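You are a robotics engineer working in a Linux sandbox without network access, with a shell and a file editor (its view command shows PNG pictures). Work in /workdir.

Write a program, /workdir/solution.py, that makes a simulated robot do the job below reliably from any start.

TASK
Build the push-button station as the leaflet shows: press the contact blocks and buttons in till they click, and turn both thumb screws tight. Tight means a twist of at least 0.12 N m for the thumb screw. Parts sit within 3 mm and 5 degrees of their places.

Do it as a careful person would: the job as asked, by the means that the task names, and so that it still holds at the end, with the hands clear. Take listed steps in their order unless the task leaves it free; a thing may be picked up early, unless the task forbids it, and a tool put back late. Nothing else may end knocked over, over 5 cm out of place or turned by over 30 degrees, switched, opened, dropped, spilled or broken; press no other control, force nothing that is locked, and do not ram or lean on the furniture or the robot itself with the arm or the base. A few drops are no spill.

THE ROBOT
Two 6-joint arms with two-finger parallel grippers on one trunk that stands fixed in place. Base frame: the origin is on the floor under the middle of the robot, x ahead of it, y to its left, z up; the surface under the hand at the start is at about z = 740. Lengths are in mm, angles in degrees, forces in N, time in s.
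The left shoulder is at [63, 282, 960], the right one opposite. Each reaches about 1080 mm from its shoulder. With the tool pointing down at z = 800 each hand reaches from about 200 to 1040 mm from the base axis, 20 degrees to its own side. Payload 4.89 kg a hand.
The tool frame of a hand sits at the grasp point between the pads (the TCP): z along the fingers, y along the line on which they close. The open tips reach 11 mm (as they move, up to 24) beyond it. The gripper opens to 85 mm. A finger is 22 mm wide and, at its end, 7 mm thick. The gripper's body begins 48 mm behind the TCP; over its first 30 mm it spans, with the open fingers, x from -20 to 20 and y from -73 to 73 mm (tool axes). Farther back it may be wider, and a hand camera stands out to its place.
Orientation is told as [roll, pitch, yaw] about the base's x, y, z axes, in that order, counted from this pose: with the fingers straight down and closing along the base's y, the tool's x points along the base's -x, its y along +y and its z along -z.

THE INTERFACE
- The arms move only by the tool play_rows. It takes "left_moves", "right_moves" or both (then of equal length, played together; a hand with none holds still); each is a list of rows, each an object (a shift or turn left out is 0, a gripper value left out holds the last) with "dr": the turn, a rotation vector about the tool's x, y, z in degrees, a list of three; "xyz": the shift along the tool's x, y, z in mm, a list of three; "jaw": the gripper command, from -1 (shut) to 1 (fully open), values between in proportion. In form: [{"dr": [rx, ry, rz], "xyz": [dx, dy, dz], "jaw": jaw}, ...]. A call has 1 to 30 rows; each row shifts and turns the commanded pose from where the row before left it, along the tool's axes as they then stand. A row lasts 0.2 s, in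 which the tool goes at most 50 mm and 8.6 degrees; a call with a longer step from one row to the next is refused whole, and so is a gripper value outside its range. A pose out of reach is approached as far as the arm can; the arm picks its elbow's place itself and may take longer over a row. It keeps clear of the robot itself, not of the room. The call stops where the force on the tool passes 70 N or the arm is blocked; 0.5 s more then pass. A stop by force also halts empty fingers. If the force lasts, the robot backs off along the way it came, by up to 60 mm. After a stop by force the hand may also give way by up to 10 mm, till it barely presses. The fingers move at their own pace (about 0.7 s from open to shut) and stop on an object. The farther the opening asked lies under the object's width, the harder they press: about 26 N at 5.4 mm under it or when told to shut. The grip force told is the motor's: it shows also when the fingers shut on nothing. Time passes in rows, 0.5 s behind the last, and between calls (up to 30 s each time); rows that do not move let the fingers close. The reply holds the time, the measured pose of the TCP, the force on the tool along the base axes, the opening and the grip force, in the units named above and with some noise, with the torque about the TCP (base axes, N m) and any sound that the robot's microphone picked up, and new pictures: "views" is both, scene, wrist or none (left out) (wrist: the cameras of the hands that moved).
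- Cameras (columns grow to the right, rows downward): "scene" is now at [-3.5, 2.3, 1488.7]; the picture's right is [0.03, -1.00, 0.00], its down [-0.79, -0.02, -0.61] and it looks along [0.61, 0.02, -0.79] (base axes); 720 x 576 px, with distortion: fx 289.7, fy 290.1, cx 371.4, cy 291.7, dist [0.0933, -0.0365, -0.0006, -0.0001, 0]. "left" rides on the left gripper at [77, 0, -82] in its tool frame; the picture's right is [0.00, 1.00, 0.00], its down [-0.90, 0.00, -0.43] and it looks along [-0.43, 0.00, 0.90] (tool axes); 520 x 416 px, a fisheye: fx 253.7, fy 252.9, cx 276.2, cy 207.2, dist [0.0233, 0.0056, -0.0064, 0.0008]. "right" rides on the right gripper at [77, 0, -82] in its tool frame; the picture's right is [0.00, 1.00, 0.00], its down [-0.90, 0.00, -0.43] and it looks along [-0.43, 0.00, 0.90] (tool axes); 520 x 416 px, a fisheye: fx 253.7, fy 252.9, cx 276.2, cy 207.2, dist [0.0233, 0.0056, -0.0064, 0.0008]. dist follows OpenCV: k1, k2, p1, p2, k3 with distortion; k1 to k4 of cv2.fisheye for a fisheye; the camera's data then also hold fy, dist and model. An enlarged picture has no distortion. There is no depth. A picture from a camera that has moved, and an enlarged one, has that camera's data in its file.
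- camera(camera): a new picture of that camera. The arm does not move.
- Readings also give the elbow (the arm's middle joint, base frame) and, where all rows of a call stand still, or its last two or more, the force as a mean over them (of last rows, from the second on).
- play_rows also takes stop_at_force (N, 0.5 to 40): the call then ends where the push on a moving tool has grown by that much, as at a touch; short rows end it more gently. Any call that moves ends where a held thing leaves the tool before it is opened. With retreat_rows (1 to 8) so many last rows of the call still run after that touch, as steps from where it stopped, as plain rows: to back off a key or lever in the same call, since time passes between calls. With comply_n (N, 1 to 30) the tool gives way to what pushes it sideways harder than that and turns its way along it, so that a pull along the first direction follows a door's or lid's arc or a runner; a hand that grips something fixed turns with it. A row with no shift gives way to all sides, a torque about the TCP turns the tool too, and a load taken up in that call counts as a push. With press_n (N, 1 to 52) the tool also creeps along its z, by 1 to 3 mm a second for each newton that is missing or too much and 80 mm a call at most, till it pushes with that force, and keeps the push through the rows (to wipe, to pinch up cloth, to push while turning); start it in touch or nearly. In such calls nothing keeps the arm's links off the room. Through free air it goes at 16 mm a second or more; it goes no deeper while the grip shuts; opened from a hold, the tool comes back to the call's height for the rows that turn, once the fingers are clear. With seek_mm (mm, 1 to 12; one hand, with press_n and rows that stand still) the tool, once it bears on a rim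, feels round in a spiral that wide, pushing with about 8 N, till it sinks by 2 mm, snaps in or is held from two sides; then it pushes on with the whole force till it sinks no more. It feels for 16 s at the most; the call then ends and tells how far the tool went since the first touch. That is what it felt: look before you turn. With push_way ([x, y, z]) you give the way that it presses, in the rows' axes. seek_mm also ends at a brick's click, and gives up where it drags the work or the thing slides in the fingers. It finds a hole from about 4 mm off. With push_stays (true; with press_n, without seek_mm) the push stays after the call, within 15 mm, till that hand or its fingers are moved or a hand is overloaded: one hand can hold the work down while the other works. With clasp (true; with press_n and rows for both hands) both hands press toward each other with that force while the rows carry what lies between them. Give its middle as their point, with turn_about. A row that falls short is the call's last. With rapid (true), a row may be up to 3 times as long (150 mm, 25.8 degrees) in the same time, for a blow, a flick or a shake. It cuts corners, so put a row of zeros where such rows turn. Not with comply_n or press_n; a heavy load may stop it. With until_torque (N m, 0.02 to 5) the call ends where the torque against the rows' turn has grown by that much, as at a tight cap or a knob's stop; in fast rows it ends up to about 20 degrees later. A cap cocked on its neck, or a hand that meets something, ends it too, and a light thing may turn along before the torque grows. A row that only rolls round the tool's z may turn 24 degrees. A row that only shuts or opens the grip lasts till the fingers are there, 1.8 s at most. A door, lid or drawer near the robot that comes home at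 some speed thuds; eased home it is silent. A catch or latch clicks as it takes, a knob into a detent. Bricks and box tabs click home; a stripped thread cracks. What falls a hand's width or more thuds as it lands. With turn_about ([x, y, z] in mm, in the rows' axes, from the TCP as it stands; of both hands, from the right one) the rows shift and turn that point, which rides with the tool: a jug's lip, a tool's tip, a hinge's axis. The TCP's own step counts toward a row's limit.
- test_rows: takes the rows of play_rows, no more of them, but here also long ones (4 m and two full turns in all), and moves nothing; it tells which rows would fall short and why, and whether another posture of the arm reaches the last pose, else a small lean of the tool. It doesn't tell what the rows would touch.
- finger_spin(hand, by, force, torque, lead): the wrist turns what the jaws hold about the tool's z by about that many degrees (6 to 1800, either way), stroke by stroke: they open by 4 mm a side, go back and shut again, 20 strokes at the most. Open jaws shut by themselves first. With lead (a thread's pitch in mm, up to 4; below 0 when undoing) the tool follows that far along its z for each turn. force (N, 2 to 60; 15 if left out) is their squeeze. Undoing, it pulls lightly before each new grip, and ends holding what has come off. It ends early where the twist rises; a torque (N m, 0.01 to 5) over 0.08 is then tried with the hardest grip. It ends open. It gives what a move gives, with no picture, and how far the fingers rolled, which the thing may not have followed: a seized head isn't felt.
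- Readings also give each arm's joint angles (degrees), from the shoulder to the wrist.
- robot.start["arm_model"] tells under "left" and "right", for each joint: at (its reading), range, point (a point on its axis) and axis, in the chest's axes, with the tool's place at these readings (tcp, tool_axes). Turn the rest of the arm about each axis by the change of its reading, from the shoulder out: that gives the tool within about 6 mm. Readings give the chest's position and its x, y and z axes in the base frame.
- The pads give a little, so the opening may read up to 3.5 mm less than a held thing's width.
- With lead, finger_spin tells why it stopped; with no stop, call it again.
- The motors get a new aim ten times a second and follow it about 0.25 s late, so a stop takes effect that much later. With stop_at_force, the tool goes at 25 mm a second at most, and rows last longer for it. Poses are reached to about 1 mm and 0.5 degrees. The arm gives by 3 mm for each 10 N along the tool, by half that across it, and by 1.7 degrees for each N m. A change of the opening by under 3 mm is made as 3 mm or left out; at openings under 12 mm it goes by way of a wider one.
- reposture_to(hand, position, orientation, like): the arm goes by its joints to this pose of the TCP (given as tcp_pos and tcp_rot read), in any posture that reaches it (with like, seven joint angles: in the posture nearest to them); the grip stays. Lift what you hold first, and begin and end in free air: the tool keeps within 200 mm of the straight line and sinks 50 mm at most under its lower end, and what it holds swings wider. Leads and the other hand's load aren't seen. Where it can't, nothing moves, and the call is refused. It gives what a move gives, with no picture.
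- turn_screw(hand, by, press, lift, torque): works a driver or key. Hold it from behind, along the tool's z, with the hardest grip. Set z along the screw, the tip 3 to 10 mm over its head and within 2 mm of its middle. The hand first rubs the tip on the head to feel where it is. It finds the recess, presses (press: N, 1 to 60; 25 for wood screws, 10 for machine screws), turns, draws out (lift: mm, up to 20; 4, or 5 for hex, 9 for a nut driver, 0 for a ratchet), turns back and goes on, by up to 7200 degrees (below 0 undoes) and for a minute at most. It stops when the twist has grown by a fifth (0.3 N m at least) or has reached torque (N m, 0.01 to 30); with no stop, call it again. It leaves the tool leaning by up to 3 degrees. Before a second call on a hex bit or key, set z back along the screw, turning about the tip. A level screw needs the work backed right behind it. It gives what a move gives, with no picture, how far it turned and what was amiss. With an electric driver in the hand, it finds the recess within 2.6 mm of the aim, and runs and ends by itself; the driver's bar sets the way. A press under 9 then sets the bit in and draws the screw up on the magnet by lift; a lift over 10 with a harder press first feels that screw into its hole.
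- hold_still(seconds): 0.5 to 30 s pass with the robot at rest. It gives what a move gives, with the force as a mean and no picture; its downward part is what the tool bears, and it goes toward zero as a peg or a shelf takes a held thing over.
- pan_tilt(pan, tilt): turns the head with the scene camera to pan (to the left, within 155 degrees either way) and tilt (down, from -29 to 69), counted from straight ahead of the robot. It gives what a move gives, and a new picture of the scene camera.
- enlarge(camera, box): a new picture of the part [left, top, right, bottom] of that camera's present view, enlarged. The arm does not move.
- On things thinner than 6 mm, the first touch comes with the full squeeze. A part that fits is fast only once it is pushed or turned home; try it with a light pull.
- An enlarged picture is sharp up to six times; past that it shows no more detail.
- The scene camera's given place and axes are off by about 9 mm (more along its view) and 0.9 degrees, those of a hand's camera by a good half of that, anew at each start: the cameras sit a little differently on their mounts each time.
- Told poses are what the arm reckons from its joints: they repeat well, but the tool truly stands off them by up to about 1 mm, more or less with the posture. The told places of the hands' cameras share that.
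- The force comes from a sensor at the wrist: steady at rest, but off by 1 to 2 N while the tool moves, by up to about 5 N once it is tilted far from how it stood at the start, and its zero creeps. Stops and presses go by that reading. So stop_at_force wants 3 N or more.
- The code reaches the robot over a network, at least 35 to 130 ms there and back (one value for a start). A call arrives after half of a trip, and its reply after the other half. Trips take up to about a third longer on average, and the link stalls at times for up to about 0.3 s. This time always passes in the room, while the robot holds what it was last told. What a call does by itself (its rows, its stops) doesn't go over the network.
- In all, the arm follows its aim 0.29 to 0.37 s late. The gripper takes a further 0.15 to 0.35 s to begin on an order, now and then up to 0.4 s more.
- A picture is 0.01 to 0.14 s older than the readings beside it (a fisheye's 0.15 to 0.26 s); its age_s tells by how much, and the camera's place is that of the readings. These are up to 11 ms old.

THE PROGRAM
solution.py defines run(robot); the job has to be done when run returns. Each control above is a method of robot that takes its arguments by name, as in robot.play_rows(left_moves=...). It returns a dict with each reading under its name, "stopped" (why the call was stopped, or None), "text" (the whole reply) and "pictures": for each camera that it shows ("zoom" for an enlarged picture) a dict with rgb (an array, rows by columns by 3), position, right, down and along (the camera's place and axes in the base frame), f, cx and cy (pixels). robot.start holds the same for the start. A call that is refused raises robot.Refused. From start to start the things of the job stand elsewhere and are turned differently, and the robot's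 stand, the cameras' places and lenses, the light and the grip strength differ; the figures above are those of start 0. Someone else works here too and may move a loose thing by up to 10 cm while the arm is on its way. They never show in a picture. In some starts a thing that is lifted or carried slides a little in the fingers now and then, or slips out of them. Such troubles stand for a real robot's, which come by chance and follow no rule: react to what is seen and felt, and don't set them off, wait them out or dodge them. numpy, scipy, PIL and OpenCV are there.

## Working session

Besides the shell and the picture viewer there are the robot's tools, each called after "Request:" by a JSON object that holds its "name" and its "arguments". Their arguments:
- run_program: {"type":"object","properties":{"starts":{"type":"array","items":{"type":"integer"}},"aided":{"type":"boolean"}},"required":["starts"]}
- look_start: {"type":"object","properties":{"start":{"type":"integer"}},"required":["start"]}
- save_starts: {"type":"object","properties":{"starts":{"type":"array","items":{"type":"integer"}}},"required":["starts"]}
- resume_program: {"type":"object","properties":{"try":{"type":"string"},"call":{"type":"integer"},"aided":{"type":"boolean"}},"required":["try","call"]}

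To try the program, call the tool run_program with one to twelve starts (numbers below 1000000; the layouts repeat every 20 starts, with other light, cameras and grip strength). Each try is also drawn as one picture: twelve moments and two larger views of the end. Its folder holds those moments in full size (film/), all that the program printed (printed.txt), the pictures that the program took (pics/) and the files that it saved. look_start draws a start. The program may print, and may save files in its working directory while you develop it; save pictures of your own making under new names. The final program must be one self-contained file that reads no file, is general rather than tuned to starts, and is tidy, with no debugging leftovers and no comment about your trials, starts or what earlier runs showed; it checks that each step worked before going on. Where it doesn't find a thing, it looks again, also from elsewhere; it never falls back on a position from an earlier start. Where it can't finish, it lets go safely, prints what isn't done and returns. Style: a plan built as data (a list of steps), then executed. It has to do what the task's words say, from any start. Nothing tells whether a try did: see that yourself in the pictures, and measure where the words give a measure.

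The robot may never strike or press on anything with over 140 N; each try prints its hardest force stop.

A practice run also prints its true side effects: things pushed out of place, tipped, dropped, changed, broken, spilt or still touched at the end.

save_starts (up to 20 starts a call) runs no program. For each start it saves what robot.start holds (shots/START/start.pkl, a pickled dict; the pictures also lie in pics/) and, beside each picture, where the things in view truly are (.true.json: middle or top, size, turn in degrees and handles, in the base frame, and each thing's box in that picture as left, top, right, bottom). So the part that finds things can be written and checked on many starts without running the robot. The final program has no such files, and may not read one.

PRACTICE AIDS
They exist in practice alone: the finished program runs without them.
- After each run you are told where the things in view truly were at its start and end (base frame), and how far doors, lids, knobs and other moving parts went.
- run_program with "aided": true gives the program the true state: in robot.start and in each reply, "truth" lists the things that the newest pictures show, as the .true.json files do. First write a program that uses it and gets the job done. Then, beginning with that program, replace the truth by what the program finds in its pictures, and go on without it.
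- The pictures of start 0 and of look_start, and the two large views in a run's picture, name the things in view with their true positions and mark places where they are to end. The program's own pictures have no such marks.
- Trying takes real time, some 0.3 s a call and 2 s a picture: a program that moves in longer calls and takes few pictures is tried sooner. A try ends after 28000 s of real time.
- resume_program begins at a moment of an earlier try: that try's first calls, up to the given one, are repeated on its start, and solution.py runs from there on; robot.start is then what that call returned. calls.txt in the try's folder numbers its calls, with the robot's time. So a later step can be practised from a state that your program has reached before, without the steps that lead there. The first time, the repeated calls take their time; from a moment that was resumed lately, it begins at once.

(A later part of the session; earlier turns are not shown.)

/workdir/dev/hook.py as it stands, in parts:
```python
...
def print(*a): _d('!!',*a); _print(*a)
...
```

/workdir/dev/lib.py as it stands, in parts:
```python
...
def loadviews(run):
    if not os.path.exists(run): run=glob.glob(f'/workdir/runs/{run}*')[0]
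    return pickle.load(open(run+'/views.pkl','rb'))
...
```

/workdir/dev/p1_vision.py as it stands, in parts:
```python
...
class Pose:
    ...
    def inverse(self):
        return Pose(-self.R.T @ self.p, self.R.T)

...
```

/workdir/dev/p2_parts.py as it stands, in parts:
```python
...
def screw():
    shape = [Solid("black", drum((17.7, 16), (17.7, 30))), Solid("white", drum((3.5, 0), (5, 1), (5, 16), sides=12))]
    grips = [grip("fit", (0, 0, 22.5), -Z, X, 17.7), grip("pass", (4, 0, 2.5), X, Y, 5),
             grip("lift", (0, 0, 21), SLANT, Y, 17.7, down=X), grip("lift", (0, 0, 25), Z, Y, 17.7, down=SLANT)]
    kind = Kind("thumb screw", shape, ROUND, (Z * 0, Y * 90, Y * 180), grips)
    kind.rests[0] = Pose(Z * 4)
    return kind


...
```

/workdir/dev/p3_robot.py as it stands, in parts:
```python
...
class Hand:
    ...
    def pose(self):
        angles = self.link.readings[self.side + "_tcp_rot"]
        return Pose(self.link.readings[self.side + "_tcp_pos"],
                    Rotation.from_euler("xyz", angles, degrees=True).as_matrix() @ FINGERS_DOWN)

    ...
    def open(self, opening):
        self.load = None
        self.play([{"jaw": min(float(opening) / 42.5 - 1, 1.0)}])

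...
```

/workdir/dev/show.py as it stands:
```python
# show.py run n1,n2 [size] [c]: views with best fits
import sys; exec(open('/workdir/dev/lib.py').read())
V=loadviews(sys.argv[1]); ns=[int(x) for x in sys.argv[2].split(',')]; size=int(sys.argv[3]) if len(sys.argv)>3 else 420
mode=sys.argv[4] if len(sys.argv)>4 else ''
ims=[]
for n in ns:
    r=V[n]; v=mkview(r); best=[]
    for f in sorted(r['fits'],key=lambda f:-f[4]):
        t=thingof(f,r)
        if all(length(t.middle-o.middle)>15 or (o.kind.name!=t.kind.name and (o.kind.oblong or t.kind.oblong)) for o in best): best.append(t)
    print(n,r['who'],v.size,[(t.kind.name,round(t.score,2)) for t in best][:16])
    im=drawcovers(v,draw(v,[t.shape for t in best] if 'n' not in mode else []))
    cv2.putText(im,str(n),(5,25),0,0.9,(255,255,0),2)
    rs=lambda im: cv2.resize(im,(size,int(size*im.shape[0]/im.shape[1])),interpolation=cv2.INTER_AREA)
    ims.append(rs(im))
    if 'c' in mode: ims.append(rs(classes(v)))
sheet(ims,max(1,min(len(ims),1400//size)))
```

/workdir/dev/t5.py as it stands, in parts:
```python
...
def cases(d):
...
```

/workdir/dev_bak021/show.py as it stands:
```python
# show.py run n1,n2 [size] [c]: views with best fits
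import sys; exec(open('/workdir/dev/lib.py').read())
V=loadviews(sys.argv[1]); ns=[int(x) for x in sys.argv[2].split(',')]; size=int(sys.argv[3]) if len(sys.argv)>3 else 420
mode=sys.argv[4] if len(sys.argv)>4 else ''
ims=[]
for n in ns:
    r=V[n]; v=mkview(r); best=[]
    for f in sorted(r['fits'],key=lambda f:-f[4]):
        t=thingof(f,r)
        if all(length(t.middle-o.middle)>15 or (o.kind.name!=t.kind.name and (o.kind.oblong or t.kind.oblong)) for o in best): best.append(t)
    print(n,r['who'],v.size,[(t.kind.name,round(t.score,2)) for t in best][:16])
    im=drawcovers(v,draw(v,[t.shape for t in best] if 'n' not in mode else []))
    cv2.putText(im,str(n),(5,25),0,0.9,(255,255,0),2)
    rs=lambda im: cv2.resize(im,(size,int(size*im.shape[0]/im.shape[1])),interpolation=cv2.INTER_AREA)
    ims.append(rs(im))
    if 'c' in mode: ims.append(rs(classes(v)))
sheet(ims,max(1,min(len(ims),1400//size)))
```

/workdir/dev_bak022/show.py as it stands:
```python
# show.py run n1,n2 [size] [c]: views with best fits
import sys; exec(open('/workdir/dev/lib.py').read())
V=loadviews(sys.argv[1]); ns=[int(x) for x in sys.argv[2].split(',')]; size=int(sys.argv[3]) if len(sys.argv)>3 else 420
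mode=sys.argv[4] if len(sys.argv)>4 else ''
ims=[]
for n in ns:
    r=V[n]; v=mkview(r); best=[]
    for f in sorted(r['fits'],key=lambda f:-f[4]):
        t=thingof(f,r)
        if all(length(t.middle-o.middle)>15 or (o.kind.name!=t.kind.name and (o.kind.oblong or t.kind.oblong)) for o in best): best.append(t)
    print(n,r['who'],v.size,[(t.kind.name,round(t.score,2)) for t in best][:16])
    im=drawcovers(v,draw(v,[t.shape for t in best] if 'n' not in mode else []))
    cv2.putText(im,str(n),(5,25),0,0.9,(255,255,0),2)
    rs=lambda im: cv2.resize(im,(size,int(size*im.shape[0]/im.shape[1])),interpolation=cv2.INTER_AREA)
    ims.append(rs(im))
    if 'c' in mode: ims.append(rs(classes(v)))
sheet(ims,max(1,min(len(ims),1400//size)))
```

```bash
cd /workdir && grep -n -E "survey|locate|!!|PRACT" runs/025_start9/dbg.txt | grep -v "locate  [a-z]* thumb screw .* 150 " | sed -n 4,40p | sed -e 's/thumb screw/screw/g' | cut -c1-200; echo; grep -n -E "survey|locate|!!|PRACT" runs/025_start13/dbg.txt | grep -v "locate  [a-z]* thumb screw .* 150 " | sed -n 4,40p | sed -e 's/thumb screw/screw/g' | cut -c1-200
```

```text
26:144 v15 PRACTICE DROP screw [29. 41.  0.]
27:146 v15 !! first screw: the screw slipped out of the left hand
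28:152 v16 survey  -> None <screw t180 [491.9, 86.2, 747.0] y7.2 s0.94> clutter 3168  
30:189 v22 locate  left screw [490.8, 86.6, 747.0] 43.85 -> <screw t180 [491.8, 86.7, 747.0] y2.3 s0.80> true screw err[-0.2, -0.3, 0.0] tilt 180 (4.3s)
36:227 v24 survey  -> None <screw t180 [686.9, 162.5, 747.0] y4.6 s0.92> clutter 3152  (1.4s)
37:248 v27 locate  left screw [686.9, 162.5, 747.0] 43.85 -> <screw t180 [687.6, 162.9, 747.0] y3.4 s0.84> true screw err[-0.4, -1.1, 0.0] tilt 180 (4.0s)
43:280 v29 survey  -> None <screw t180 [659.2, 93.1, 747.0] y-12.4 s0.91> clutter 3164  (1.1s)
44:300 v32 locate  left screw [659.2, 93.1, 747.0] 43.85 -> <screw t180 [659.7, 93.1, 747.0] y0.8 s0.83> true screw err[-0.3, -0.9, 0.0] tilt 180 (3.4s)
50:332 v34 survey  -> None <screw t180 [673.1, 145.8, 747.0] y7.3 s0.92> clutter 3176  
51:351 v37 locate  left screw [673.1, 145.8, 747.0] 43.85 -> <screw t180 [673.7, 146.2, 747.0] y-1.5 s0.83> true screw err[-0.3, -0.8, 0.0] tilt 180 (2.1s)
58:381 v39 survey  -> None <screw t180 [641.6, 64.3, 747.0] y-8.3 s0.91> clutter 3148  
59:381 v39 !! first screw: the screw could not be got into the right hold
60:381 v40 survey  -> None  clutter 3152  
62:421 v46 locate  left screw [641.6, 64.3, 747.0] 43.85 -> <screw t180 [642.6, 64.3, 747.0] y4.2 s0.79> true screw err[-0.4, -0.7, 0.0] tilt 180 (2.4s)
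68:453 v48 survey  -> None <screw t180 [657.5, 60.7, 747.0] y-6.9 s0.91> clutter 3172  
69:470 v51 locate  left screw [657.5, 60.7, 747.0] 43.85 -> <screw t180 [657.7, 60.3, 747.0] y0.3 s0.81> true screw err[-1.3, -0.7, 0.0] tilt 180 (3.8s)
76:503 v53 survey  -> None <screw t180 [670.9, 114.8, 747.0] y-11.9 s0.91> clutter 3156  
77:523 v56 locate  left screw [670.9, 114.8, 747.0] 43.85 -> <screw t180 [671.5, 115.3, 747.0] y-3.2 s0.86> true screw err[-0.5, -0.7, 0.0] tilt 180 (3.5s)
84:556 v58 survey  -> None <screw t180 [644.4, 94.0, 747.0] y8.3 s0.93> clutter 3152  (1.2s)
85:577 v61 locate  left screw [644.4, 94.0, 747.0] 43.85 -> <screw t180 [645.2, 93.9, 747.0] y4.6 s0.82> true screw err[-0.8, -1.1, 0.0] tilt 180 (3.1s)
91:608 v63 survey  -> None <screw t180 [685.8, 73.5, 747.0] y7.6 s0.93> clutter 3172  
92:608 v63 !! first screw: the screw could not be got into the right hold
93:608 v64 survey  -> None  clutter 3164  
95:650 v70 locate  right screw [284.2, -173.4, 748.8] 43.85 -> None  (2.8s)
96:650 v70 !! first screw: the screw is not where it was seen
97:658 v71 survey  -> None  clutter 3160  
99:692 v77 locate  left screw [282.6, 58.2, 748.8] 43.85 -> None  (2.6s)
100:692 v77 !! first screw: the screw is not where it was seen
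101:702 v78 survey  -> None  clutter 3152  
103:746 v84 locate  right screw [285.0, -161.9, 748.8] 43.85 -> None  (2.4s)
104:746 v84 !! first screw: the screw is not where it was seen
105:753 v85 survey  -> None  clutter 3152  
107:798 v91 locate  right screw [283.4, -72.0, 748.8] 43.85 -> None  (3.0s)
108:798 v91 !! first screw: the screw is not where it was seen
109:806 v92 survey  -> None  clutter 3156  
111:849 v98 locate  right screw [285.0, -165.1, 748.8] 43.85 -> None  (2.6s)
112:849 v98 !! first screw: the screw is not where it was seen

28:148 v15 PRACTICE DROP screw [  5. -34.   0.]
29:150 v15 !! first screw: the screw slipped out of the left hand
30:156 v16 survey  -> None <screw t180 [572.3, -138.4, 747.0] y-6.0 s0.93> clutter 2932  
32:192 v22 locate  right screw [572.3, -138.4, 747.0] 43.85 -> <screw t180 [573.1, -135.6, 747.0] y0.6 s0.82> true screw err[0.1, 0.4, 0.0] tilt 180 (3.7s)
38:224 v24 survey  -> None <screw t180 [568.2, -184.5, 747.0] y5.1 s0.94> clutter 2940  (1.3s)
39:244 v27 locate  right screw [568.2, -184.5, 747.0] 43.85 -> <screw t180 [569.4, -180.7, 747.0] y-3.0 s0.82> true screw err[-0.6, 0.3, 0.0] tilt 180 (3.7s)
45:277 v29 survey  -> None <screw t180 [568.0, -182.3, 747.0] y5.0 s0.94> clutter 2948  (1.3s)
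46:298 v32 locate  right screw [568.0, -182.3, 747.0] 43.85 -> <screw t180 [569.4, -178.5, 747.0] y-5.9 s0.80> true screw err[0.4, 0.5, 0.0] tilt 180 (2.8s)
53:329 v34 survey  -> None <screw t180 [524.8, -189.3, 747.0] y3.6 s0.94> clutter 2932  
54:346 v37 locate  right screw [524.8, -189.3, 747.0] 43.85 -> <screw t180 [526.3, -185.5, 747.0] y-4.5 s0.81> true screw err[0.3, 0.5, 0.0] tilt 180 (2.4s)
61:376 v39 survey  -> None <screw t180 [541.4, -185.7, 747.0] y5.2 s0.93> clutter 2932  
62:376 v39 !! first screw: the screw could not be got into the right hold
63:376 v40 survey  -> None  clutter 2932  
65:412 v46 locate  right screw [541.4, -185.7, 747.0] 43.85 -> <screw t180 [542.8, -182.1, 747.0] y-3.1 s0.83> true screw err[-0.2, -0.1, 0.0] tilt 180 (2.4s)
71:442 v48 survey  -> None <screw t180 [538.3, -185.2, 747.0] y5.8 s0.92> clutter 2932  
72:458 v51 locate  right screw [538.3, -185.2, 747.0] 43.85 -> <screw t180 [539.8, -181.5, 747.0] y-4.6 s0.83> true screw err[-0.2, 0.5, 0.0] tilt 180 (2.4s)
78:488 v53 survey  -> None <screw t180 [570.2, -183.1, 747.0] y6.2 s0.92> clutter 2936  
79:508 v56 locate  right screw [570.2, -183.1, 747.0] 43.85 -> None  
80:508 v56 !! first screw: the screw is not where it was seen
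81:514 v57 survey  -> None <screw t180 [492.5, -224.3, 747.0] y-13.7 s0.93> clutter 2940  (1.4s)
83:545 v63 locate  right screw [492.5, -224.3, 747.0] 43.85 -> <screw t180 [494.6, -219.9, 747.0] y-7.0 s0.82> true screw err[-0.4, 0.1, 0.0] tilt 180 (2.4s)
89:576 v65 survey  -> None <screw t180 [568.0, -274.4, 747.0] y-5.7 s0.93> clutter 2932  
90:593 v68 locate  left screw [633.2, 355.7, 767.0] 43.85 -> <screw t0 [630.9, 351.2, 767.0] y-5.8 s0.84> true screw err[-0.1, 1.2, 0.0] tilt 0 (2.4s)
94:616 v69 PRACTICE DROP screw [43. -9.  0.]
95:618 v69 !! first screw: the screw slipped out of the left hand
96:624 v70 survey  -> None  clutter 2932 MISSING ['screw'] 
98:664 v76 locate  right screw [619.8, -61.7, 762.4] 43.85 -> <screw t1 [619.8, -61.2, 762.7] y3.5 s0.78> true screw err[-0.2, -0.3, -0.3] tilt 0 (3.2s)
116:874 v81 survey  -> None <station t0 [598.8, 47.7, 775.0] y75.9 s0.00> clutter 2940  
123:908 v84 survey  -> None <screw t180 [539.2, -244.3, 747.0] y-13.3 s0.93> clutter 2948  (1.1s)
130:943 v87 survey  -> None <screw t180 [537.9, -241.9, 747.0] y1.1 s0.94> clutter 2936  
138:978 v90 survey  -> None <screw t180 [506.9, -215.0, 747.0] y-13.0 s0.93> clutter 2940  (1.0s)
146:1014 v93 survey  -> None <screw t180 [510.1, -215.1, 747.0] y1.3 s0.93> clutter 2936  (1.7s)
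147:1014 v93 !! second screw: the screw could not be got into the right hold
148:1014 v94 survey  -> None  clutter 2932  
150:1058 v100 locate  right screw [510.1, -215.1, 747.0] 43.85 -> <screw t180 [512.0, -210.7, 747.0] y-5.9 s0.80> true screw err[-0.0, 0.3, 0.0] tilt 180 (2.7s)
156:1088 v102 survey  -> None <screw t180 [552.3, -218.7, 747.0] y3.1 s0.94> clutter 2940  (1.4s)
157:1108 v105 locate  right screw [552.3, -218.7, 747.0] 43.85 -> <screw t180 [553.9, -214.3, 747.0] y-7.1 s0.80> true screw err[-0.1, -0.3, 0.0] tilt 180 (3.5s)
```

```bash
cd /workdir && sed -n 92,106p runs/025_start9/dbg.txt | sed -e 's/thumb screw/screw/g' | cut -c1-220; python3 dev/show.py 025_start9 64,65,66,67 460
```

```text
608 v63 !! first screw: the screw could not be got into the right hold
608 v64 survey  -> None  clutter 3164  
626 v67 locate  left screw [438.0, -16.4, 775.0] 150 [[419.4, 83.9, 772.0]/[0.0, 0.0, -79.5]] -> <screw t90 [284.2, -173.4, 748.8] y90.3 s0.67> true push button err[-80.7, 120.6, -7.1] tilt 0 (3.4s)
650 v70 locate  right screw [284.2, -173.4, 748.8] 43.85 -> None  (2.8s)
650 v70 !! first screw: the screw is not where it was seen
658 v71 survey  -> None  clutter 3160  
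674 v74 locate  left screw [438.0, -16.4, 775.0] 150 [[419.4, 83.9, 772.0]/[0.0, 0.0, -79.5]] -> <screw t90 [282.6, 58.2, 748.8] y-1.5 s0.56> true station base err[-162.4, 66.4, -13.1] tilt 0 (3.9s)
692 v77 locate  left screw [282.6, 58.2, 748.8] 43.85 -> None  (2.6s)
692 v77 !! first screw: the screw is not where it was seen
702 v78 survey  -> None  clutter 3152  
718 v81 locate  left screw [438.0, -16.4, 775.0] 150 [[419.4, 83.9, 772.0]/[0.0, 0.0, -79.5]] -> <screw t90 [285.0, -161.9, 748.8] y90.0 s0.57> true mushroom button err[-148.0, 39.1, -13.1] tilt 0 (4.5s)
746 v84 locate  right screw [285.0, -161.9, 748.8] 43.85 -> None  (2.4s)
746 v84 !! first screw: the screw is not where it was seen
753 v85 survey  -> None  clutter 3152  
769 v88 locate  left screw [438.0, -16.4, 775.0] 150 [[419.4, 83.9, 772.0]/[0.0, 0.0, -79.5]] -> <screw t90 [283.4, -72.0, 748.8] y4.2 s0.56> true station base err[-161.6, -64.5, -13.1] tilt 0 (3.7s)
64 survey [1307  579] [('thumb screw', 0.97), ('screw stand', 0.92), ('thumb screw', 0.91), ('mushroom button', 0.91), ('station', 0.87), ('blue button', 0.87), ('leaflet', 0.86), ('green button', 0.81), ('white button', 0.78), ('green block', 0.77), ('green block', 0.76), ('red block', 0.67), ('green block', 0.65)]
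65 look_down_on [520 520] [('thumb screw', 0.68), ('thumb screw', 0.64), ('thumb screw', 0.53), ('thumb screw', 0.52), ('thumb screw', 0.5), ('thumb screw', 0.45), ('thumb screw', 0.43), ('thumb screw', 0.24), ('thumb screw', 0.21), ('thumb screw', 0.14), ('thumb screw', 0.1), ('thumb screw', 0.03)]
66 look_down_on [520 520] [('thumb screw', 0.69), ('thumb screw', 0.67), ('thumb screw', 0.62), ('thumb screw', 0.62), ('thumb screw', 0.59), ('thumb screw', 0.53), ('thumb screw', 0.46), ('thumb screw', 0.43), ('thumb screw', 0.33), ('thumb screw', 0.3), ('thumb screw', 0.03)]
67 look_down_on [520 520] [('thumb screw', 0.67), ('thumb screw', 0.57), ('thumb screw', 0.55), ('thumb screw', 0.52), ('thumb screw', 0.5), ('thumb screw', 0.43), ('thumb screw', 0.39), ('thumb screw', 0.36), ('thumb screw', 0.31), ('thumb screw', 0.08), ('thumb screw', 0.04), ('thumb screw', 0.03)]
```

View /workdir/pics/m.png

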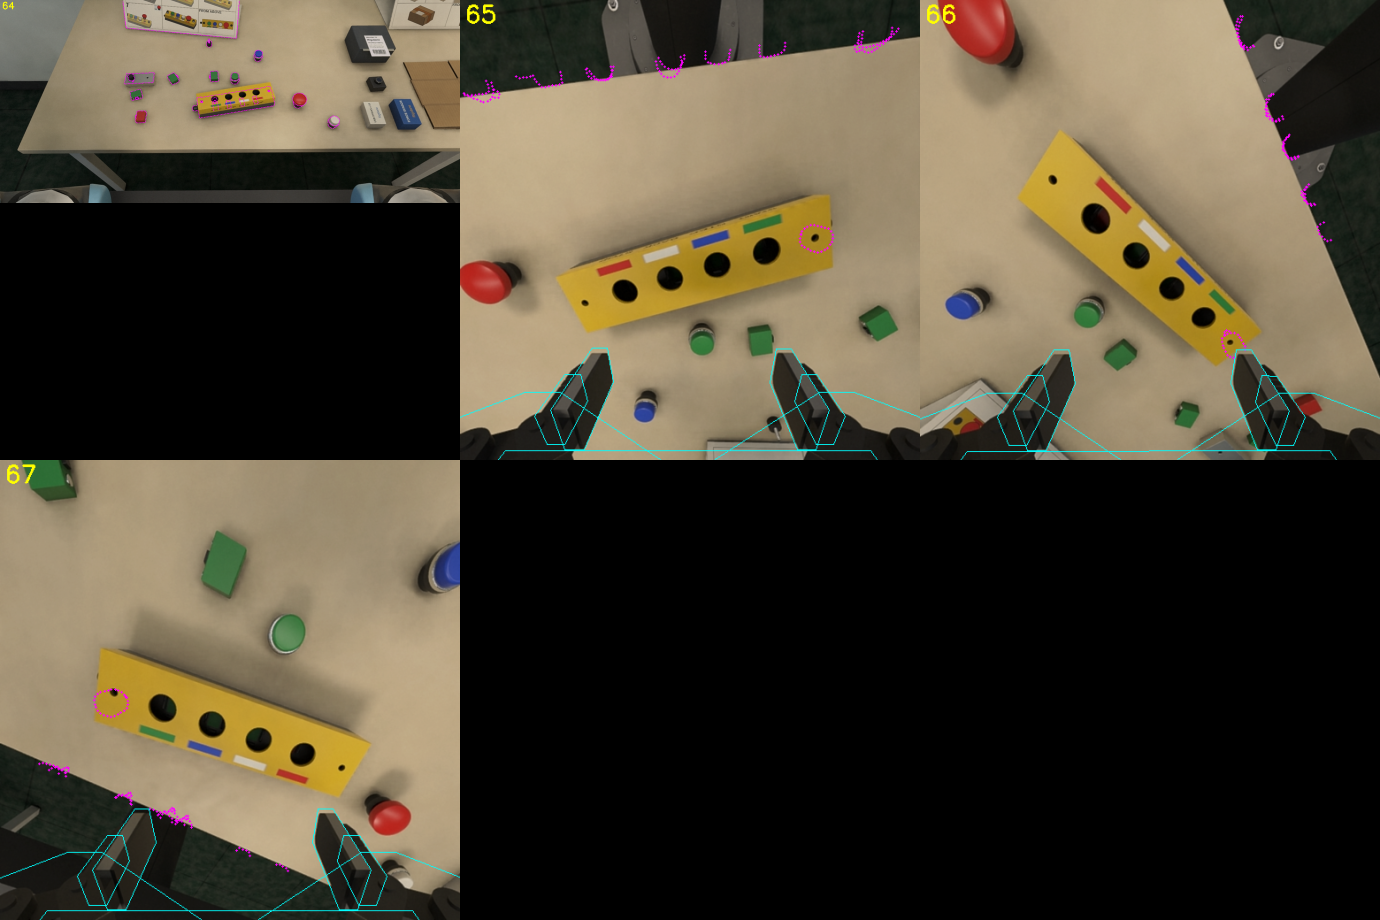

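```bash
cd /workdir && grep -n -E "survey|locate|!!|PRACT|take|measure|set_down|drag|FITTED" runs/025_start0/dbg.txt | sed -e 's/ -> None//' -e 's/green block/gb/g' -e 's/  */ /g' -e 's/, /,/g' | cut -c1-190 | head -70
```

```text
2:7 v0 survey 14 new,min score 0.69 odd clutter 404 (9.5s)
7:64 v8 survey 14 new,min score 0.00 odd clutter 128 (4.3s)
8:75 v9 measure left <gb t90 [397.2,66.1,747.0] y76.2 s0.84> -> <gb t90 [397.8,65.8,747.0] y75.5 s0.95> 
10:87 v10 !! first green contact block: the fingers met 0 mm instead of the gb
11:93 v11 survey <gb t90 [371.9,-4.1,747.0] y75.3 s0.84> clutter 128 
12:110 v14 locate right gb [568.0,51.7,751.0] 150 [[577.0,-10.7,744.0]/[0.0,0.0,98.2]] 
13:131 v17 locate left gb [390.1,139.8,747.0] 48.50 -> <gb t90 [389.8,139.0,747.0] y93.6 s0.90> true contact block err[-0.3,0.5,0.0] tilt 90 (10.4s)
15:151 v18 take left gb pass32 31.9 mid[0.4,0.0,18.6] pitch89.7 lean0 
19:173 v19 take right gb fit14 14.1 mid[0.2,0.0,25.4] pitch-0.3 lean45 
20:185 v19 PRACTICE DROP gb [12. 27. 0.]
21:188 v19 !! first green contact block: the gb slipped out of the right hand
22:194 v20 survey <gb t90 [579.6,2.5,747.0] y-166.1 s0.66> clutter 128 (1.5s)
23:215 v23 locate right gb [568.0,51.7,751.0] 150 [[577.0,-10.7,744.0]/[0.0,0.0,98.2]] -> <gb t129 [575.9,2.6,758.1] y-170.5 s0.74> true contact block err[4.0,0.5,1.2] tilt 89 (20.8s)
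24:258 v26 locate left gb [575.9,2.6,758.1] 48.50 -> <gb t143 [574.6,1.9,761.0] y-169.9 s0.76> true contact block err[2.5,-0.1,3.8] tilt 89 (10.2s)
26:280 v27 take left gb pass32 32.8 mid[-1.5,0.0,20.4] pitch-110.2 lean35 
30:302 v28 !! first green contact block: the fingers met 1 mm instead of the gb
33:321 v29 !! first green contact block: the fingers met 0 mm instead of the gb
36:342 v30 !! first green contact block: the fingers met 20 mm instead of the gb
39:360 v30 set_down left 
40:365 v31 survey <gb t90 [524.1,-188.4,747.0] y151.2 s0.68> clutter 132 
41:384 v34 locate right gb [371.9,-4.1,747.0] 48.50 -> <gb t90 [374.2,-5.1,747.0] y74.6 s0.90> true contact block err[1.6,-0.6,0.0] tilt 90 (11.7s)
43:408 v35 take right gb pass32 31.9 mid[0.6,0.0,18.8] pitch-90.1 lean0 
47:426 v36 take left gb fit14 14.1 mid[-0.4,0.0,24.6] pitch-0.1 lean46 
48:438 v36 PRACTICE DROP gb [ 23. -12. 0.]
49:440 v36 !! first green contact block: the gb slipped out of the left hand
50:446 v37 survey <gb t90 [584.7,-30.3,756.0] y97.4 s0.88> clutter 132 (1.4s)
51:465 v40 locate right gb [568.0,51.7,751.0] 150 [[577.0,-10.7,744.0]/[0.0,0.0,98.2]] -> <gb t98 [580.2,-30.9,761.6] y-83.9 s0.62> true contact block err[1.6,-0.9,1.4] tilt 90 (19.4s)
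52:501 v43 locate right gb [580.2,-30.9,761.6] 48.50 -> <gb t94 [580.0,-22.1,766.6] y-165.2 s0.57> true contact block err[1.5,8.1,6.5] tilt 90 (7.9s)
54:517 v44 take right gb lift27 25.5 mid[1.6,-1.5,24.5] pitch180.0 lean34 
58:531 v44 set_down right 
59:535 v45 survey <gb t90 [659.4,-170.1,747.0] y176.7 s0.68> clutter 120 
60:554 v48 locate left gb [535.1,278.2,747.0] 48.50 -> <gb t90 [533.7,277.7,747.0] y-151.6 s0.92> true contact block err[0.4,-0.1,0.0] tilt 90 (7.8s)
62:573 v49 take left gb pass32 31.9 mid[-0.1,0.0,20.6] pitch90.1 lean0 
66:590 v50 take right gb fit14 14.1 mid[0.9,0.0,25.1] pitch-0.2 lean45 
75:620 v51 FITTED gb contact block [-1.3,2.4,0.0] tilt 0
77:625 v52 survey <station t0 [569.3,52.0,751.0] y98.2 s0.00> clutter 132 
78:631 v53 measure right <gb t90 [659.4,-170.1,747.0] y176.7 s0.68> -> <gb t90 [661.0,-169.5,747.0] y177.5 s0.92> 
80:640 v54 take right gb pass32 31.9 mid[0.3,0.0,18.4] pitch89.6 lean0 
84:659 v55 take left gb fit14 14.1 mid[0.4,0.0,25.4] pitch-0.1 lean45 
85:672 v55 PRACTICE DROP gb [17. 27. 0.]
86:674 v55 !! second green contact block: the gb slipped out of the left hand
87:680 v56 survey <gb t90 [578.4,56.7,756.0] y98.2 s0.87> clutter 128 (1.7s)
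88:698 v59 locate left gb [569.3,52.0,751.0] 150 [[572.3,31.2,744.0]/[0.0,0.0,98.2]] -> <gb t90 [576.3,55.9,756.0] y96.7 s0.47> true contact block err[3.8,0.0,-4.0] tilt 90 (16.2s)
89:732 v62 locate left gb [576.3,55.9,756.0] 48.50 -> <gb t90 [574.7,56.1,756.0] y-80.6 s0.58> true contact block err[-0.8,-0.2,-4.0] tilt 90 (16.1s)
91:760 v63 take left gb pass14 14.1 mid[12.9,-0.0,33.1] pitch90.2 lean0 
95:778 v64 take right gb fit14 14.1 mid[-0.4,0.0,25.9] pitch0.1 lean43 
96:791 v64 PRACTICE DROP gb [14. 27. 0.]
97:794 v64 !! second green contact block: the gb slipped out of the right hand
98:800 v65 survey <gb t90 [569.6,95.6,747.0] y95.4 s0.75> clutter 128 
99:819 v68 locate left gb [569.3,52.0,751.0] 150 [[572.3,31.2,744.0]/[0.0,0.0,98.2]] -> <gb t142 [562.6,94.2,757.8] y-83.9 s0.72> true contact block err[-0.3,4.1,1.6] tilt 69 (15.9s)
100:849 v71 locate left gb [562.6,94.2,757.8] 48.50 -> <gb t145 [562.6,94.0,759.0] y95.0 s0.79> true contact block err[-0.5,3.8,2.7] tilt 69 (17.3s)
105:896 v73 !! second green contact block: there was no room for the fingers round the gb
106:902 v74 survey <gb t90 [569.7,98.0,747.0] y97.4 s0.70> clutter 128 
107:922 v77 locate left gb [569.3,52.0,751.0] 150 [[572.3,31.2,744.0]/[0.0,0.0,98.2]] -> <gb t141 [562.7,97.2,757.4] y-81.9 s0.71> true contact block err[-0.4,4.1,2.2] tilt 73 (17.6s)
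108:955 v80 locate left gb [562.7,97.2,757.4] 48.50 -> <gb t133 [562.9,96.1,753.5] y-82.4 s0.72> true contact block err[0.0,1.0,-1.6] tilt 73 (20.8s)
115:1017 v82 drag_clear left <gb t133 [562.9,96.1,753.5] y-82.4 s0.72> 
116:1017 v82 !! second green contact block: there was no room for the fingers round the gb
117:1022 v83 survey <gb t90 [559.0,98.1,747.0] y103.9 s0.63> clutter 128 (1.4s)
118:1040 v86 locate left gb [569.3,52.0,751.0] 150 [[572.3,31.2,744.0]/[0.0,0.0,98.2]] -> <gb t143 [551.3,97.5,757.1] y-77.9 s0.67> true contact block err[-1.0,4.3,1.9] tilt 73 (18.5s)
119:1073 v89 locate left gb [551.3,97.5,757.1] 48.50 -> <gb t137 [552.1,96.3,756.1] y-78.5 s0.74> true contact block err[0.4,1.3,1.0] tilt 73 (21.4s)
125:1137 v91 drag_clear left <gb t137 [552.1,96.3,756.1] y-78.5 s0.74> 
126:1137 v91 !! second green contact block: there was no room for the fingers round the gb
127:1142 v92 survey <gb t90 [556.7,97.4,747.0] y102.6 s0.65> clutter 128 (1.2s)
128:1162 v95 locate left gb [569.3,52.0,751.0] 150 [[572.3,31.2,744.0]/[0.0,0.0,98.2]] -> <gb t143 [548.8,96.5,756.6] y102.0 s0.66> true contact block err[-1.5,3.4,1.4] tilt 73 (21.4s)
129:1200 v98 locate left gb [548.8,96.5,756.6] 48.50 -> <gb t134 [550.3,95.9,754.1] y-79.0 s0.74> true contact block err[0.6,0.8,-0.9] tilt 73 (19.8s)
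135:1260 v100 drag_clear left <gb t134 [550.3,95.9,754.1] y-79.0 s0.74> 
136:1260 v100 !! second green contact block: there was no room for the fingers round the gb
137:1266 v101 survey <gb t90 [556.0,97.3,747.0] y105.5 s0.61> clutter 136 
138:1284 v104 locate left gb [569.3,52.0,751.0] 150 [[572.3,31.2,744.0]/[0.0,0.0,98.2]] -> <gb t143 [548.6,96.7,757.2] y102.4 s0.69> true contact block err[-1.6,3.5,2.0] tilt 73 (16.2s)
139:1315 v107 locate left gb [548.6,96.7,757.2] 48.50 -> <gb t135 [549.6,95.6,755.3] y-78.1 s0.72> true contact block err[-0.1,0.6,0.3] tilt 73 (24.4s)
```

```bash
cd /workdir && python3 dev/show.py 025_start0 24,25,26,69,70,71 460 | cut -c1-200
```

```text
24 look_down_on [520 520] [('green block', 0.76)]
25 look_down_on [520 520] [('green block', 0.76)]
26 look_down_on [520 520] [('green block', 0.76)]
69 look_down_on [520 520] [('green block', 0.79), ('green block', 0.45)]
70 look_down_on [520 520] [('green block', 0.79), ('green block', 0.45)]
71 look_down_on [520 520] [('green block', 0.79), ('green block', 0.45)]
```

View /workdir/pics/m.png

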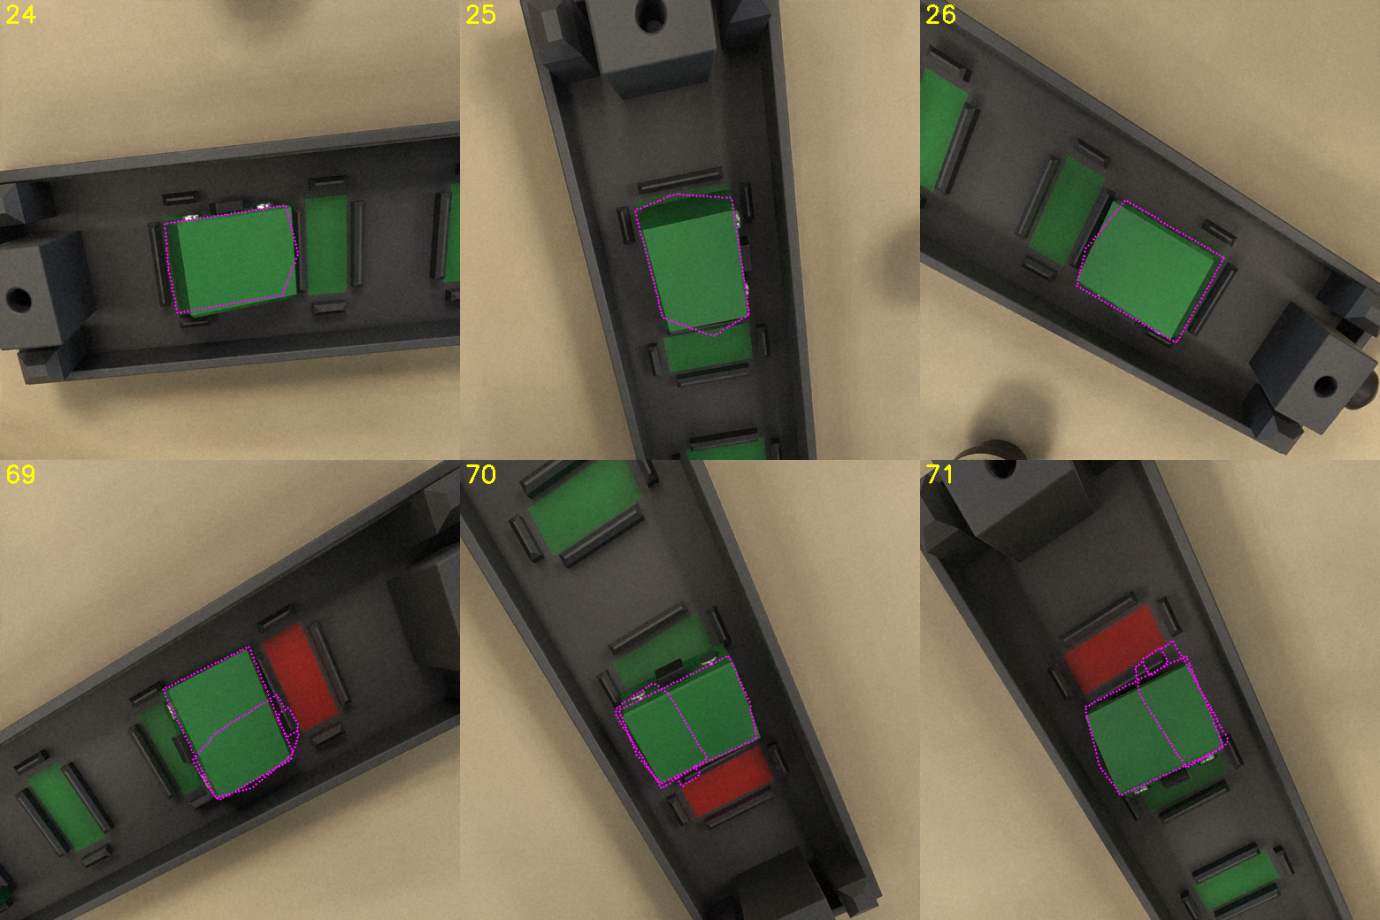

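```bash
cd /workdir && cat dev/drops.py; python3 dev/drops.py 2>&1 | tail -60 | cut -c1-200
```

```text
import glob,re,sys
for d in sorted(sum([glob.glob(f'/workdir/runs/{a}*') for a in sys.argv[1:]],[])):
    out=[];n=0;last=None
    for l in open(d+'/dbg.txt'):
        t=int(l.split()[0]) if l[0].isdigit() else 0
        if ' take  -> None' in l: n+=1; w=l.split('None')[1].split(); last=(t,n,' '.join(w[:4]).split(' mid')[0][:28])
        if 'slipped' in l and last: out.append(f"#{last[1]} {last[2]} +{t-last[0]}s")
    print(d.split('/')[-1],n,'takes:',' | '.join(out))
```

```bash
cd /workdir && python3 dev/drops.py 018 019 020 021 022 | cut -c1-200; for d in runs/019* runs/020* runs/021* runs/022*; do grep -H "DROP at" $d/dbg.txt | cut -c1-120; done | head -40
```

```text
018_start0 0 takes: 
019_start1 0 takes: 
019_start2 0 takes: 
019_start3 0 takes: 
019_start6 0 takes: 
020_start0 17 takes: 
020_start14 13 takes: 
020_start6 10 takes: #9 right lid fit58 58.1 +6s
020_start7 17 takes: #1 left green block pass32 +7s | #13 right green button fit25 +6s
021_start10 16 takes: #1 left green block pass32 +4s
021_start11 17 takes: #12 right green button fit25 +3s
021_start12 22 takes: #13 left red block pass32 +2s | #15 right red block fit14 +54s | #19 left thumb screw fit17.7 +5s | #21 left thumb screw fit17.7 +5s
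021_start13 14 takes: #10 left thumb screw fit17.7 +4s | #12 left thumb screw pass17.7 +17s | #13 left thumb screw pass17.7 +5s
021_start15 15 takes: 
021_start16 15 takes: 
021_start17 15 takes: 
021_start4 15 takes: #9 left lid fit58 58.0 +3s | #15 right white button fit25 +30s
021_start5 13 takes: #6 right green block fit14 +9s | #13 right green button fit25 +3s
021_start6 12 takes: #11 left thumb screw fit17.7 +5s
021_start8 15 takes: 
021_start9 15 takes: 
022_start0 20 takes: #2 right green block fit14 +11s | #10 right red block fit14 +10s | #13 right lid fit58 58.1 +2s
022_start12 15 takes: 
022_start13 15 takes: 
022_start14 15 takes: 
022_start18 20 takes: 
022_start19 11 takes: 
022_start4 15 takes: 
022_start5 17 takes: #13 right blue button fit25 +6s
022_start6 15 takes: 
022_start7 15 takes: 
runs/019_start2/dbg.txt:864 v60 DROP at [399.9, 309.9, 1280.4] [519.9, 21.0, 868.1]
runs/019_start6/dbg.txt:82 v9 DROP at [400.0, 309.4, 1280.2] [654.2, -139.7, 832.2]
runs/020_start6/dbg.txt:348 v34 DROP at [399.3, 309.8, 1279.8] [698.9, -176.0, 901.0]
runs/020_start7/dbg.txt:85 v10 DROP at [519.5, 64.8, 834.7] [398.9, -309.8, 1278.8]
runs/020_start7/dbg.txt:943 v65 DROP at [400.3, 310.3, 1279.3] [461.0, 160.2, 864.4]
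runs/021_start10/dbg.txt:78 v10 DROP at [447.8, 157.8, 824.5] [401.4, -310.2, 1279.9]
runs/021_start11/dbg.txt:795 v53 DROP at [398.8, 310.8, 1278.3] [514.0, -9.2, 849.3]
runs/021_start12/dbg.txt:1052 v102 DROP at [403.4, 311.1, 1280.0] [617.7, -195.6, 831.2]
runs/021_start12/dbg.txt:1444 v126 DROP at [594.1, 60.6, 885.6] [400.2, -312.2, 1280.0]
runs/021_start12/dbg.txt:1634 v145 DROP at [604.7, -136.1, 858.8] [400.9, -309.5, 1280.5]
runs/021_start13/dbg.txt:386 v39 DROP at [599.7, 113.8, 851.1] [400.4, -310.2, 1279.5]
runs/021_start13/dbg.txt:560 v58 DROP at [510.0, 243.8, 827.3] [399.8, -309.9, 1279.8]
runs/021_start13/dbg.txt:623 v66 DROP at [493.9, 197.7, 822.1] [399.6, -308.9, 1280.8]
runs/021_start4/dbg.txt:378 v36 DROP at [742.0, 202.1, 811.5] [401.9, -309.7, 1280.4]
runs/021_start4/dbg.txt:378 v36 DROP at [741.8, 202.2, 814.3] [401.8, -309.7, 1280.4]
runs/021_start4/dbg.txt:1023 v75 DROP at [398.1, 310.5, 1279.0] [576.8, 34.3, 867.4]
runs/021_start5/dbg.txt:236 v23 DROP at [398.7, 309.9, 1278.7] [556.5, -103.7, 832.0]
runs/021_start5/dbg.txt:923 v67 DROP at [402.0, 310.2, 1279.4] [487.5, -238.6, 863.3]
runs/021_start6/dbg.txt:599 v45 DROP at [629.2, -143.8, 855.1] [399.9, -310.7, 1278.9]
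runs/022_start0/dbg.txt:105 v11 DROP at [399.7, 310.8, 1279.8] [576.8, -9.9, 825.8]
runs/022_start0/dbg.txt:475 v42 DROP at [397.9, 309.3, 1280.6] [522.2, -100.9, 802.0]
runs/022_start0/dbg.txt:606 v55 DROP at [400.6, 310.2, 1279.6] [723.4, -23.2, 788.0]
runs/022_start5/dbg.txt:856 v51 DROP at [400.7, 307.9, 1281.7] [421.1, -182.5, 828.8]
```

```bash
cd /workdir && cat dev/t5.py; python3 - <<'E'
exec(open('/workdir/dev/lib.py').read())
V=loadviews('/workdir/runs/025_start0')
for n in (26,71):
    print([t for t in V[n]['truth'] if 'block' in t['name'] or 'base' in t['name']][:3])
E
```

```text
# offline: locate triples against the truth.  t5.py run-globs...
import sys,re; exec(open('/workdir/dev/lib.py').read())
NAME={'block':'contact block','screw':'thumb screw','lid':'station lid','mushroom button':'mushroom button','button':'push button'}
def tname(k): return NAME.get(k.name) or NAME[k.name.split()[-1]]
def centre(t): c=t.kind.skin; return t.pose((c.min(axis=0)+c.max(axis=0))/2)
def tilt(t): return np.degrees(np.arccos(t.pose.R[2,2].clip(-1,1)))
def cases(d):
    V=loadviews(d); seen=set()
    for l in open(d+'/dbg.txt'):
        m=re.match(r'\d+ v(\d+) locate +\w+ (.*?) (\[.*?\]) ([\d.]+) ',l)
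        if not m: continue
        n,kind,pt,rad=int(m[1]),KINDS[m[2]],np.array(eval(m[3])),float(m[4]); r=V[n]
        known=[thingof(f,r) for f in r['things']]
        taken=[centre(t) for t in known if t.kind is kind]
        st=next(t for t in known if t.kind.name=='station')
        fit_=[s for s in PLAN if s.kind][:r['fitted']]; taken+=[centre(Thing(s.kind,st.pose@s.place)) for s in fit_]
        taken+=[centre(t) for t in known if t.kind.name!='station' and t.kind.grips and tname(t.kind)==tname(kind)]
        T=[u for u in r['truth'] if u['name']==tname(kind) and length((u['centre']-pt)[:2])<rad-10 and all(length(u['centre']-c)>14 for c in taken)]
        key=(kind.name,rad>100,tuple(T[0]['centre'])) if T else (kind.name,r['fitted'],tuple(pt.round(-2)))
        if key in seen or (not T and 'e' not in os.environ.get('O','')): continue
        seen.add(key); yield n,V,kind,pt,rad,known,T
if __name__=='__main__':
  for d in sorted(sum([glob.glob(f'/workdir/runs/{a}') for a in sys.argv[1:]],[])):
    for n,V,kind,pt,rad,known,T in cases(d):
        views=[mkview(V[k]) for k in(n-2,n-1,n)]; t0=time.time()
        f=find_anyhow(views,kind,pt,rad,known)
        u=T[0] if T else None
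        ok=(f is None) if u is None else (f is not None and length(centre(f)-u['centre'])<3.5 and abs(tilt(f)-u['tilt'])<8)
        if not ok or 'a' in os.environ.get('O',''):
            print('ok ' if ok else 'BAD',d.split('/')[-1],n,kind.name,int(rad),u and (u['centre'],u['tilt']),f and (np.round(centre(f)-(u['centre'] if u else 0),1).tolist(),round(tilt(f)),round(f.score,2)),f'{time.time()-t0:.0f}s',flush=True)
        else: print('.',end='',flush=True)
[{'name': 'station base', 'centre': [569.0, 43.0, 762.0], 'size': [247.0, 58.0, 44.0], 'yaw': 98.0, 'tilt': 0, 'foot_top_z': [740.0, 783.0]}, {'name': 'contact block', 'centre': [373.0, -3.0, 747.0], 'size': [14.0, 32.0, 28.0], 'yaw': -111.0, 'tilt': 90, 'foot_top_z': [740.0, 754.0]}, {'name': 'contact block', 'centre': [573.0, 2.0, 756.0], 'size': [14.0, 32.0, 28.0], 'yaw': 98.0, 'tilt': 89, 'foot_top_z': [744.0, 768.0]}]
[{'name': 'station base', 'centre': [569.0, 46.0, 762.0], 'size': [247.0, 58.0, 44.0], 'yaw': 98.0, 'tilt': 0, 'foot_top_z': [740.0, 783.0]}, {'name': 'contact block', 'centre': [563.0, 91.0, 755.0], 'size': [14.0, 32.0, 28.0], 'yaw': -85.0, 'tilt': 69, 'foot_top_z': [744.0, 767.0]}, {'name': 'contact block', 'centre': [524.0, -187.0, 747.0], 'size': [14.0, 32.0, 28.0], 'yaw': -30.0, 'tilt': 90, 'foot_top_z': [740.0, 754.0]}]
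```

```bash
cd /workdir && cat > dev/mkcases.py <<'E'
# collects locate cases (three views + truth) into pics/cases.pkl
exec(open('/workdir/dev/t5.py').read().split("if __name__")[0])
out=[]
for d in sorted(sum([glob.glob(f'/workdir/runs/{a}') for a in sys.argv[1:]],[])):
    for n,V,kind,pt,rad,known,T in cases(d):
        st=next(t for t in known if t.kind.name=='station')
        if not T: continue
        u=T[0]; off=st.pose.inverse()(np.array(u['centre']))
        odd=abs(off[0])<135 and abs(off[1])<48
        rs=[{k:v for k,v in V[k].items() if k not in('fits',)} for k in (n-2,n-1,n)]
        if odd: out.append(dict(d=d.split('/')[-1],n=n,kind=kind.name,pt=pt,rad=rad,rs=rs,u=u))
pickle.dump(out,open('/workdir/pics/cases.pkl','wb'))
print(len(out),Counter((c['kind'],c['rad']>100) for c in out))
E
python3 dev/mkcases.py '023*' '024*' '025*' '022*'; ls -la pics/cases.pkl
```

```text
77 Counter({('green block', True): 19, ('green block', False): 19, ('lid', True): 11, ('blue button', True): 7, ('thumb screw', True): 3, ('mushroom button', True): 3, ('thumb screw', False): 3, ('mushroom button', False): 2, ('green button', True): 2, ('green button', False): 2, ('red block', True): 2, ('red block', False): 2, ('blue button', False): 1, ('white button', True): 1})
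-rw-r--r-- 1 agent agent 85002149 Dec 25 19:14 pics/cases.pkl
```

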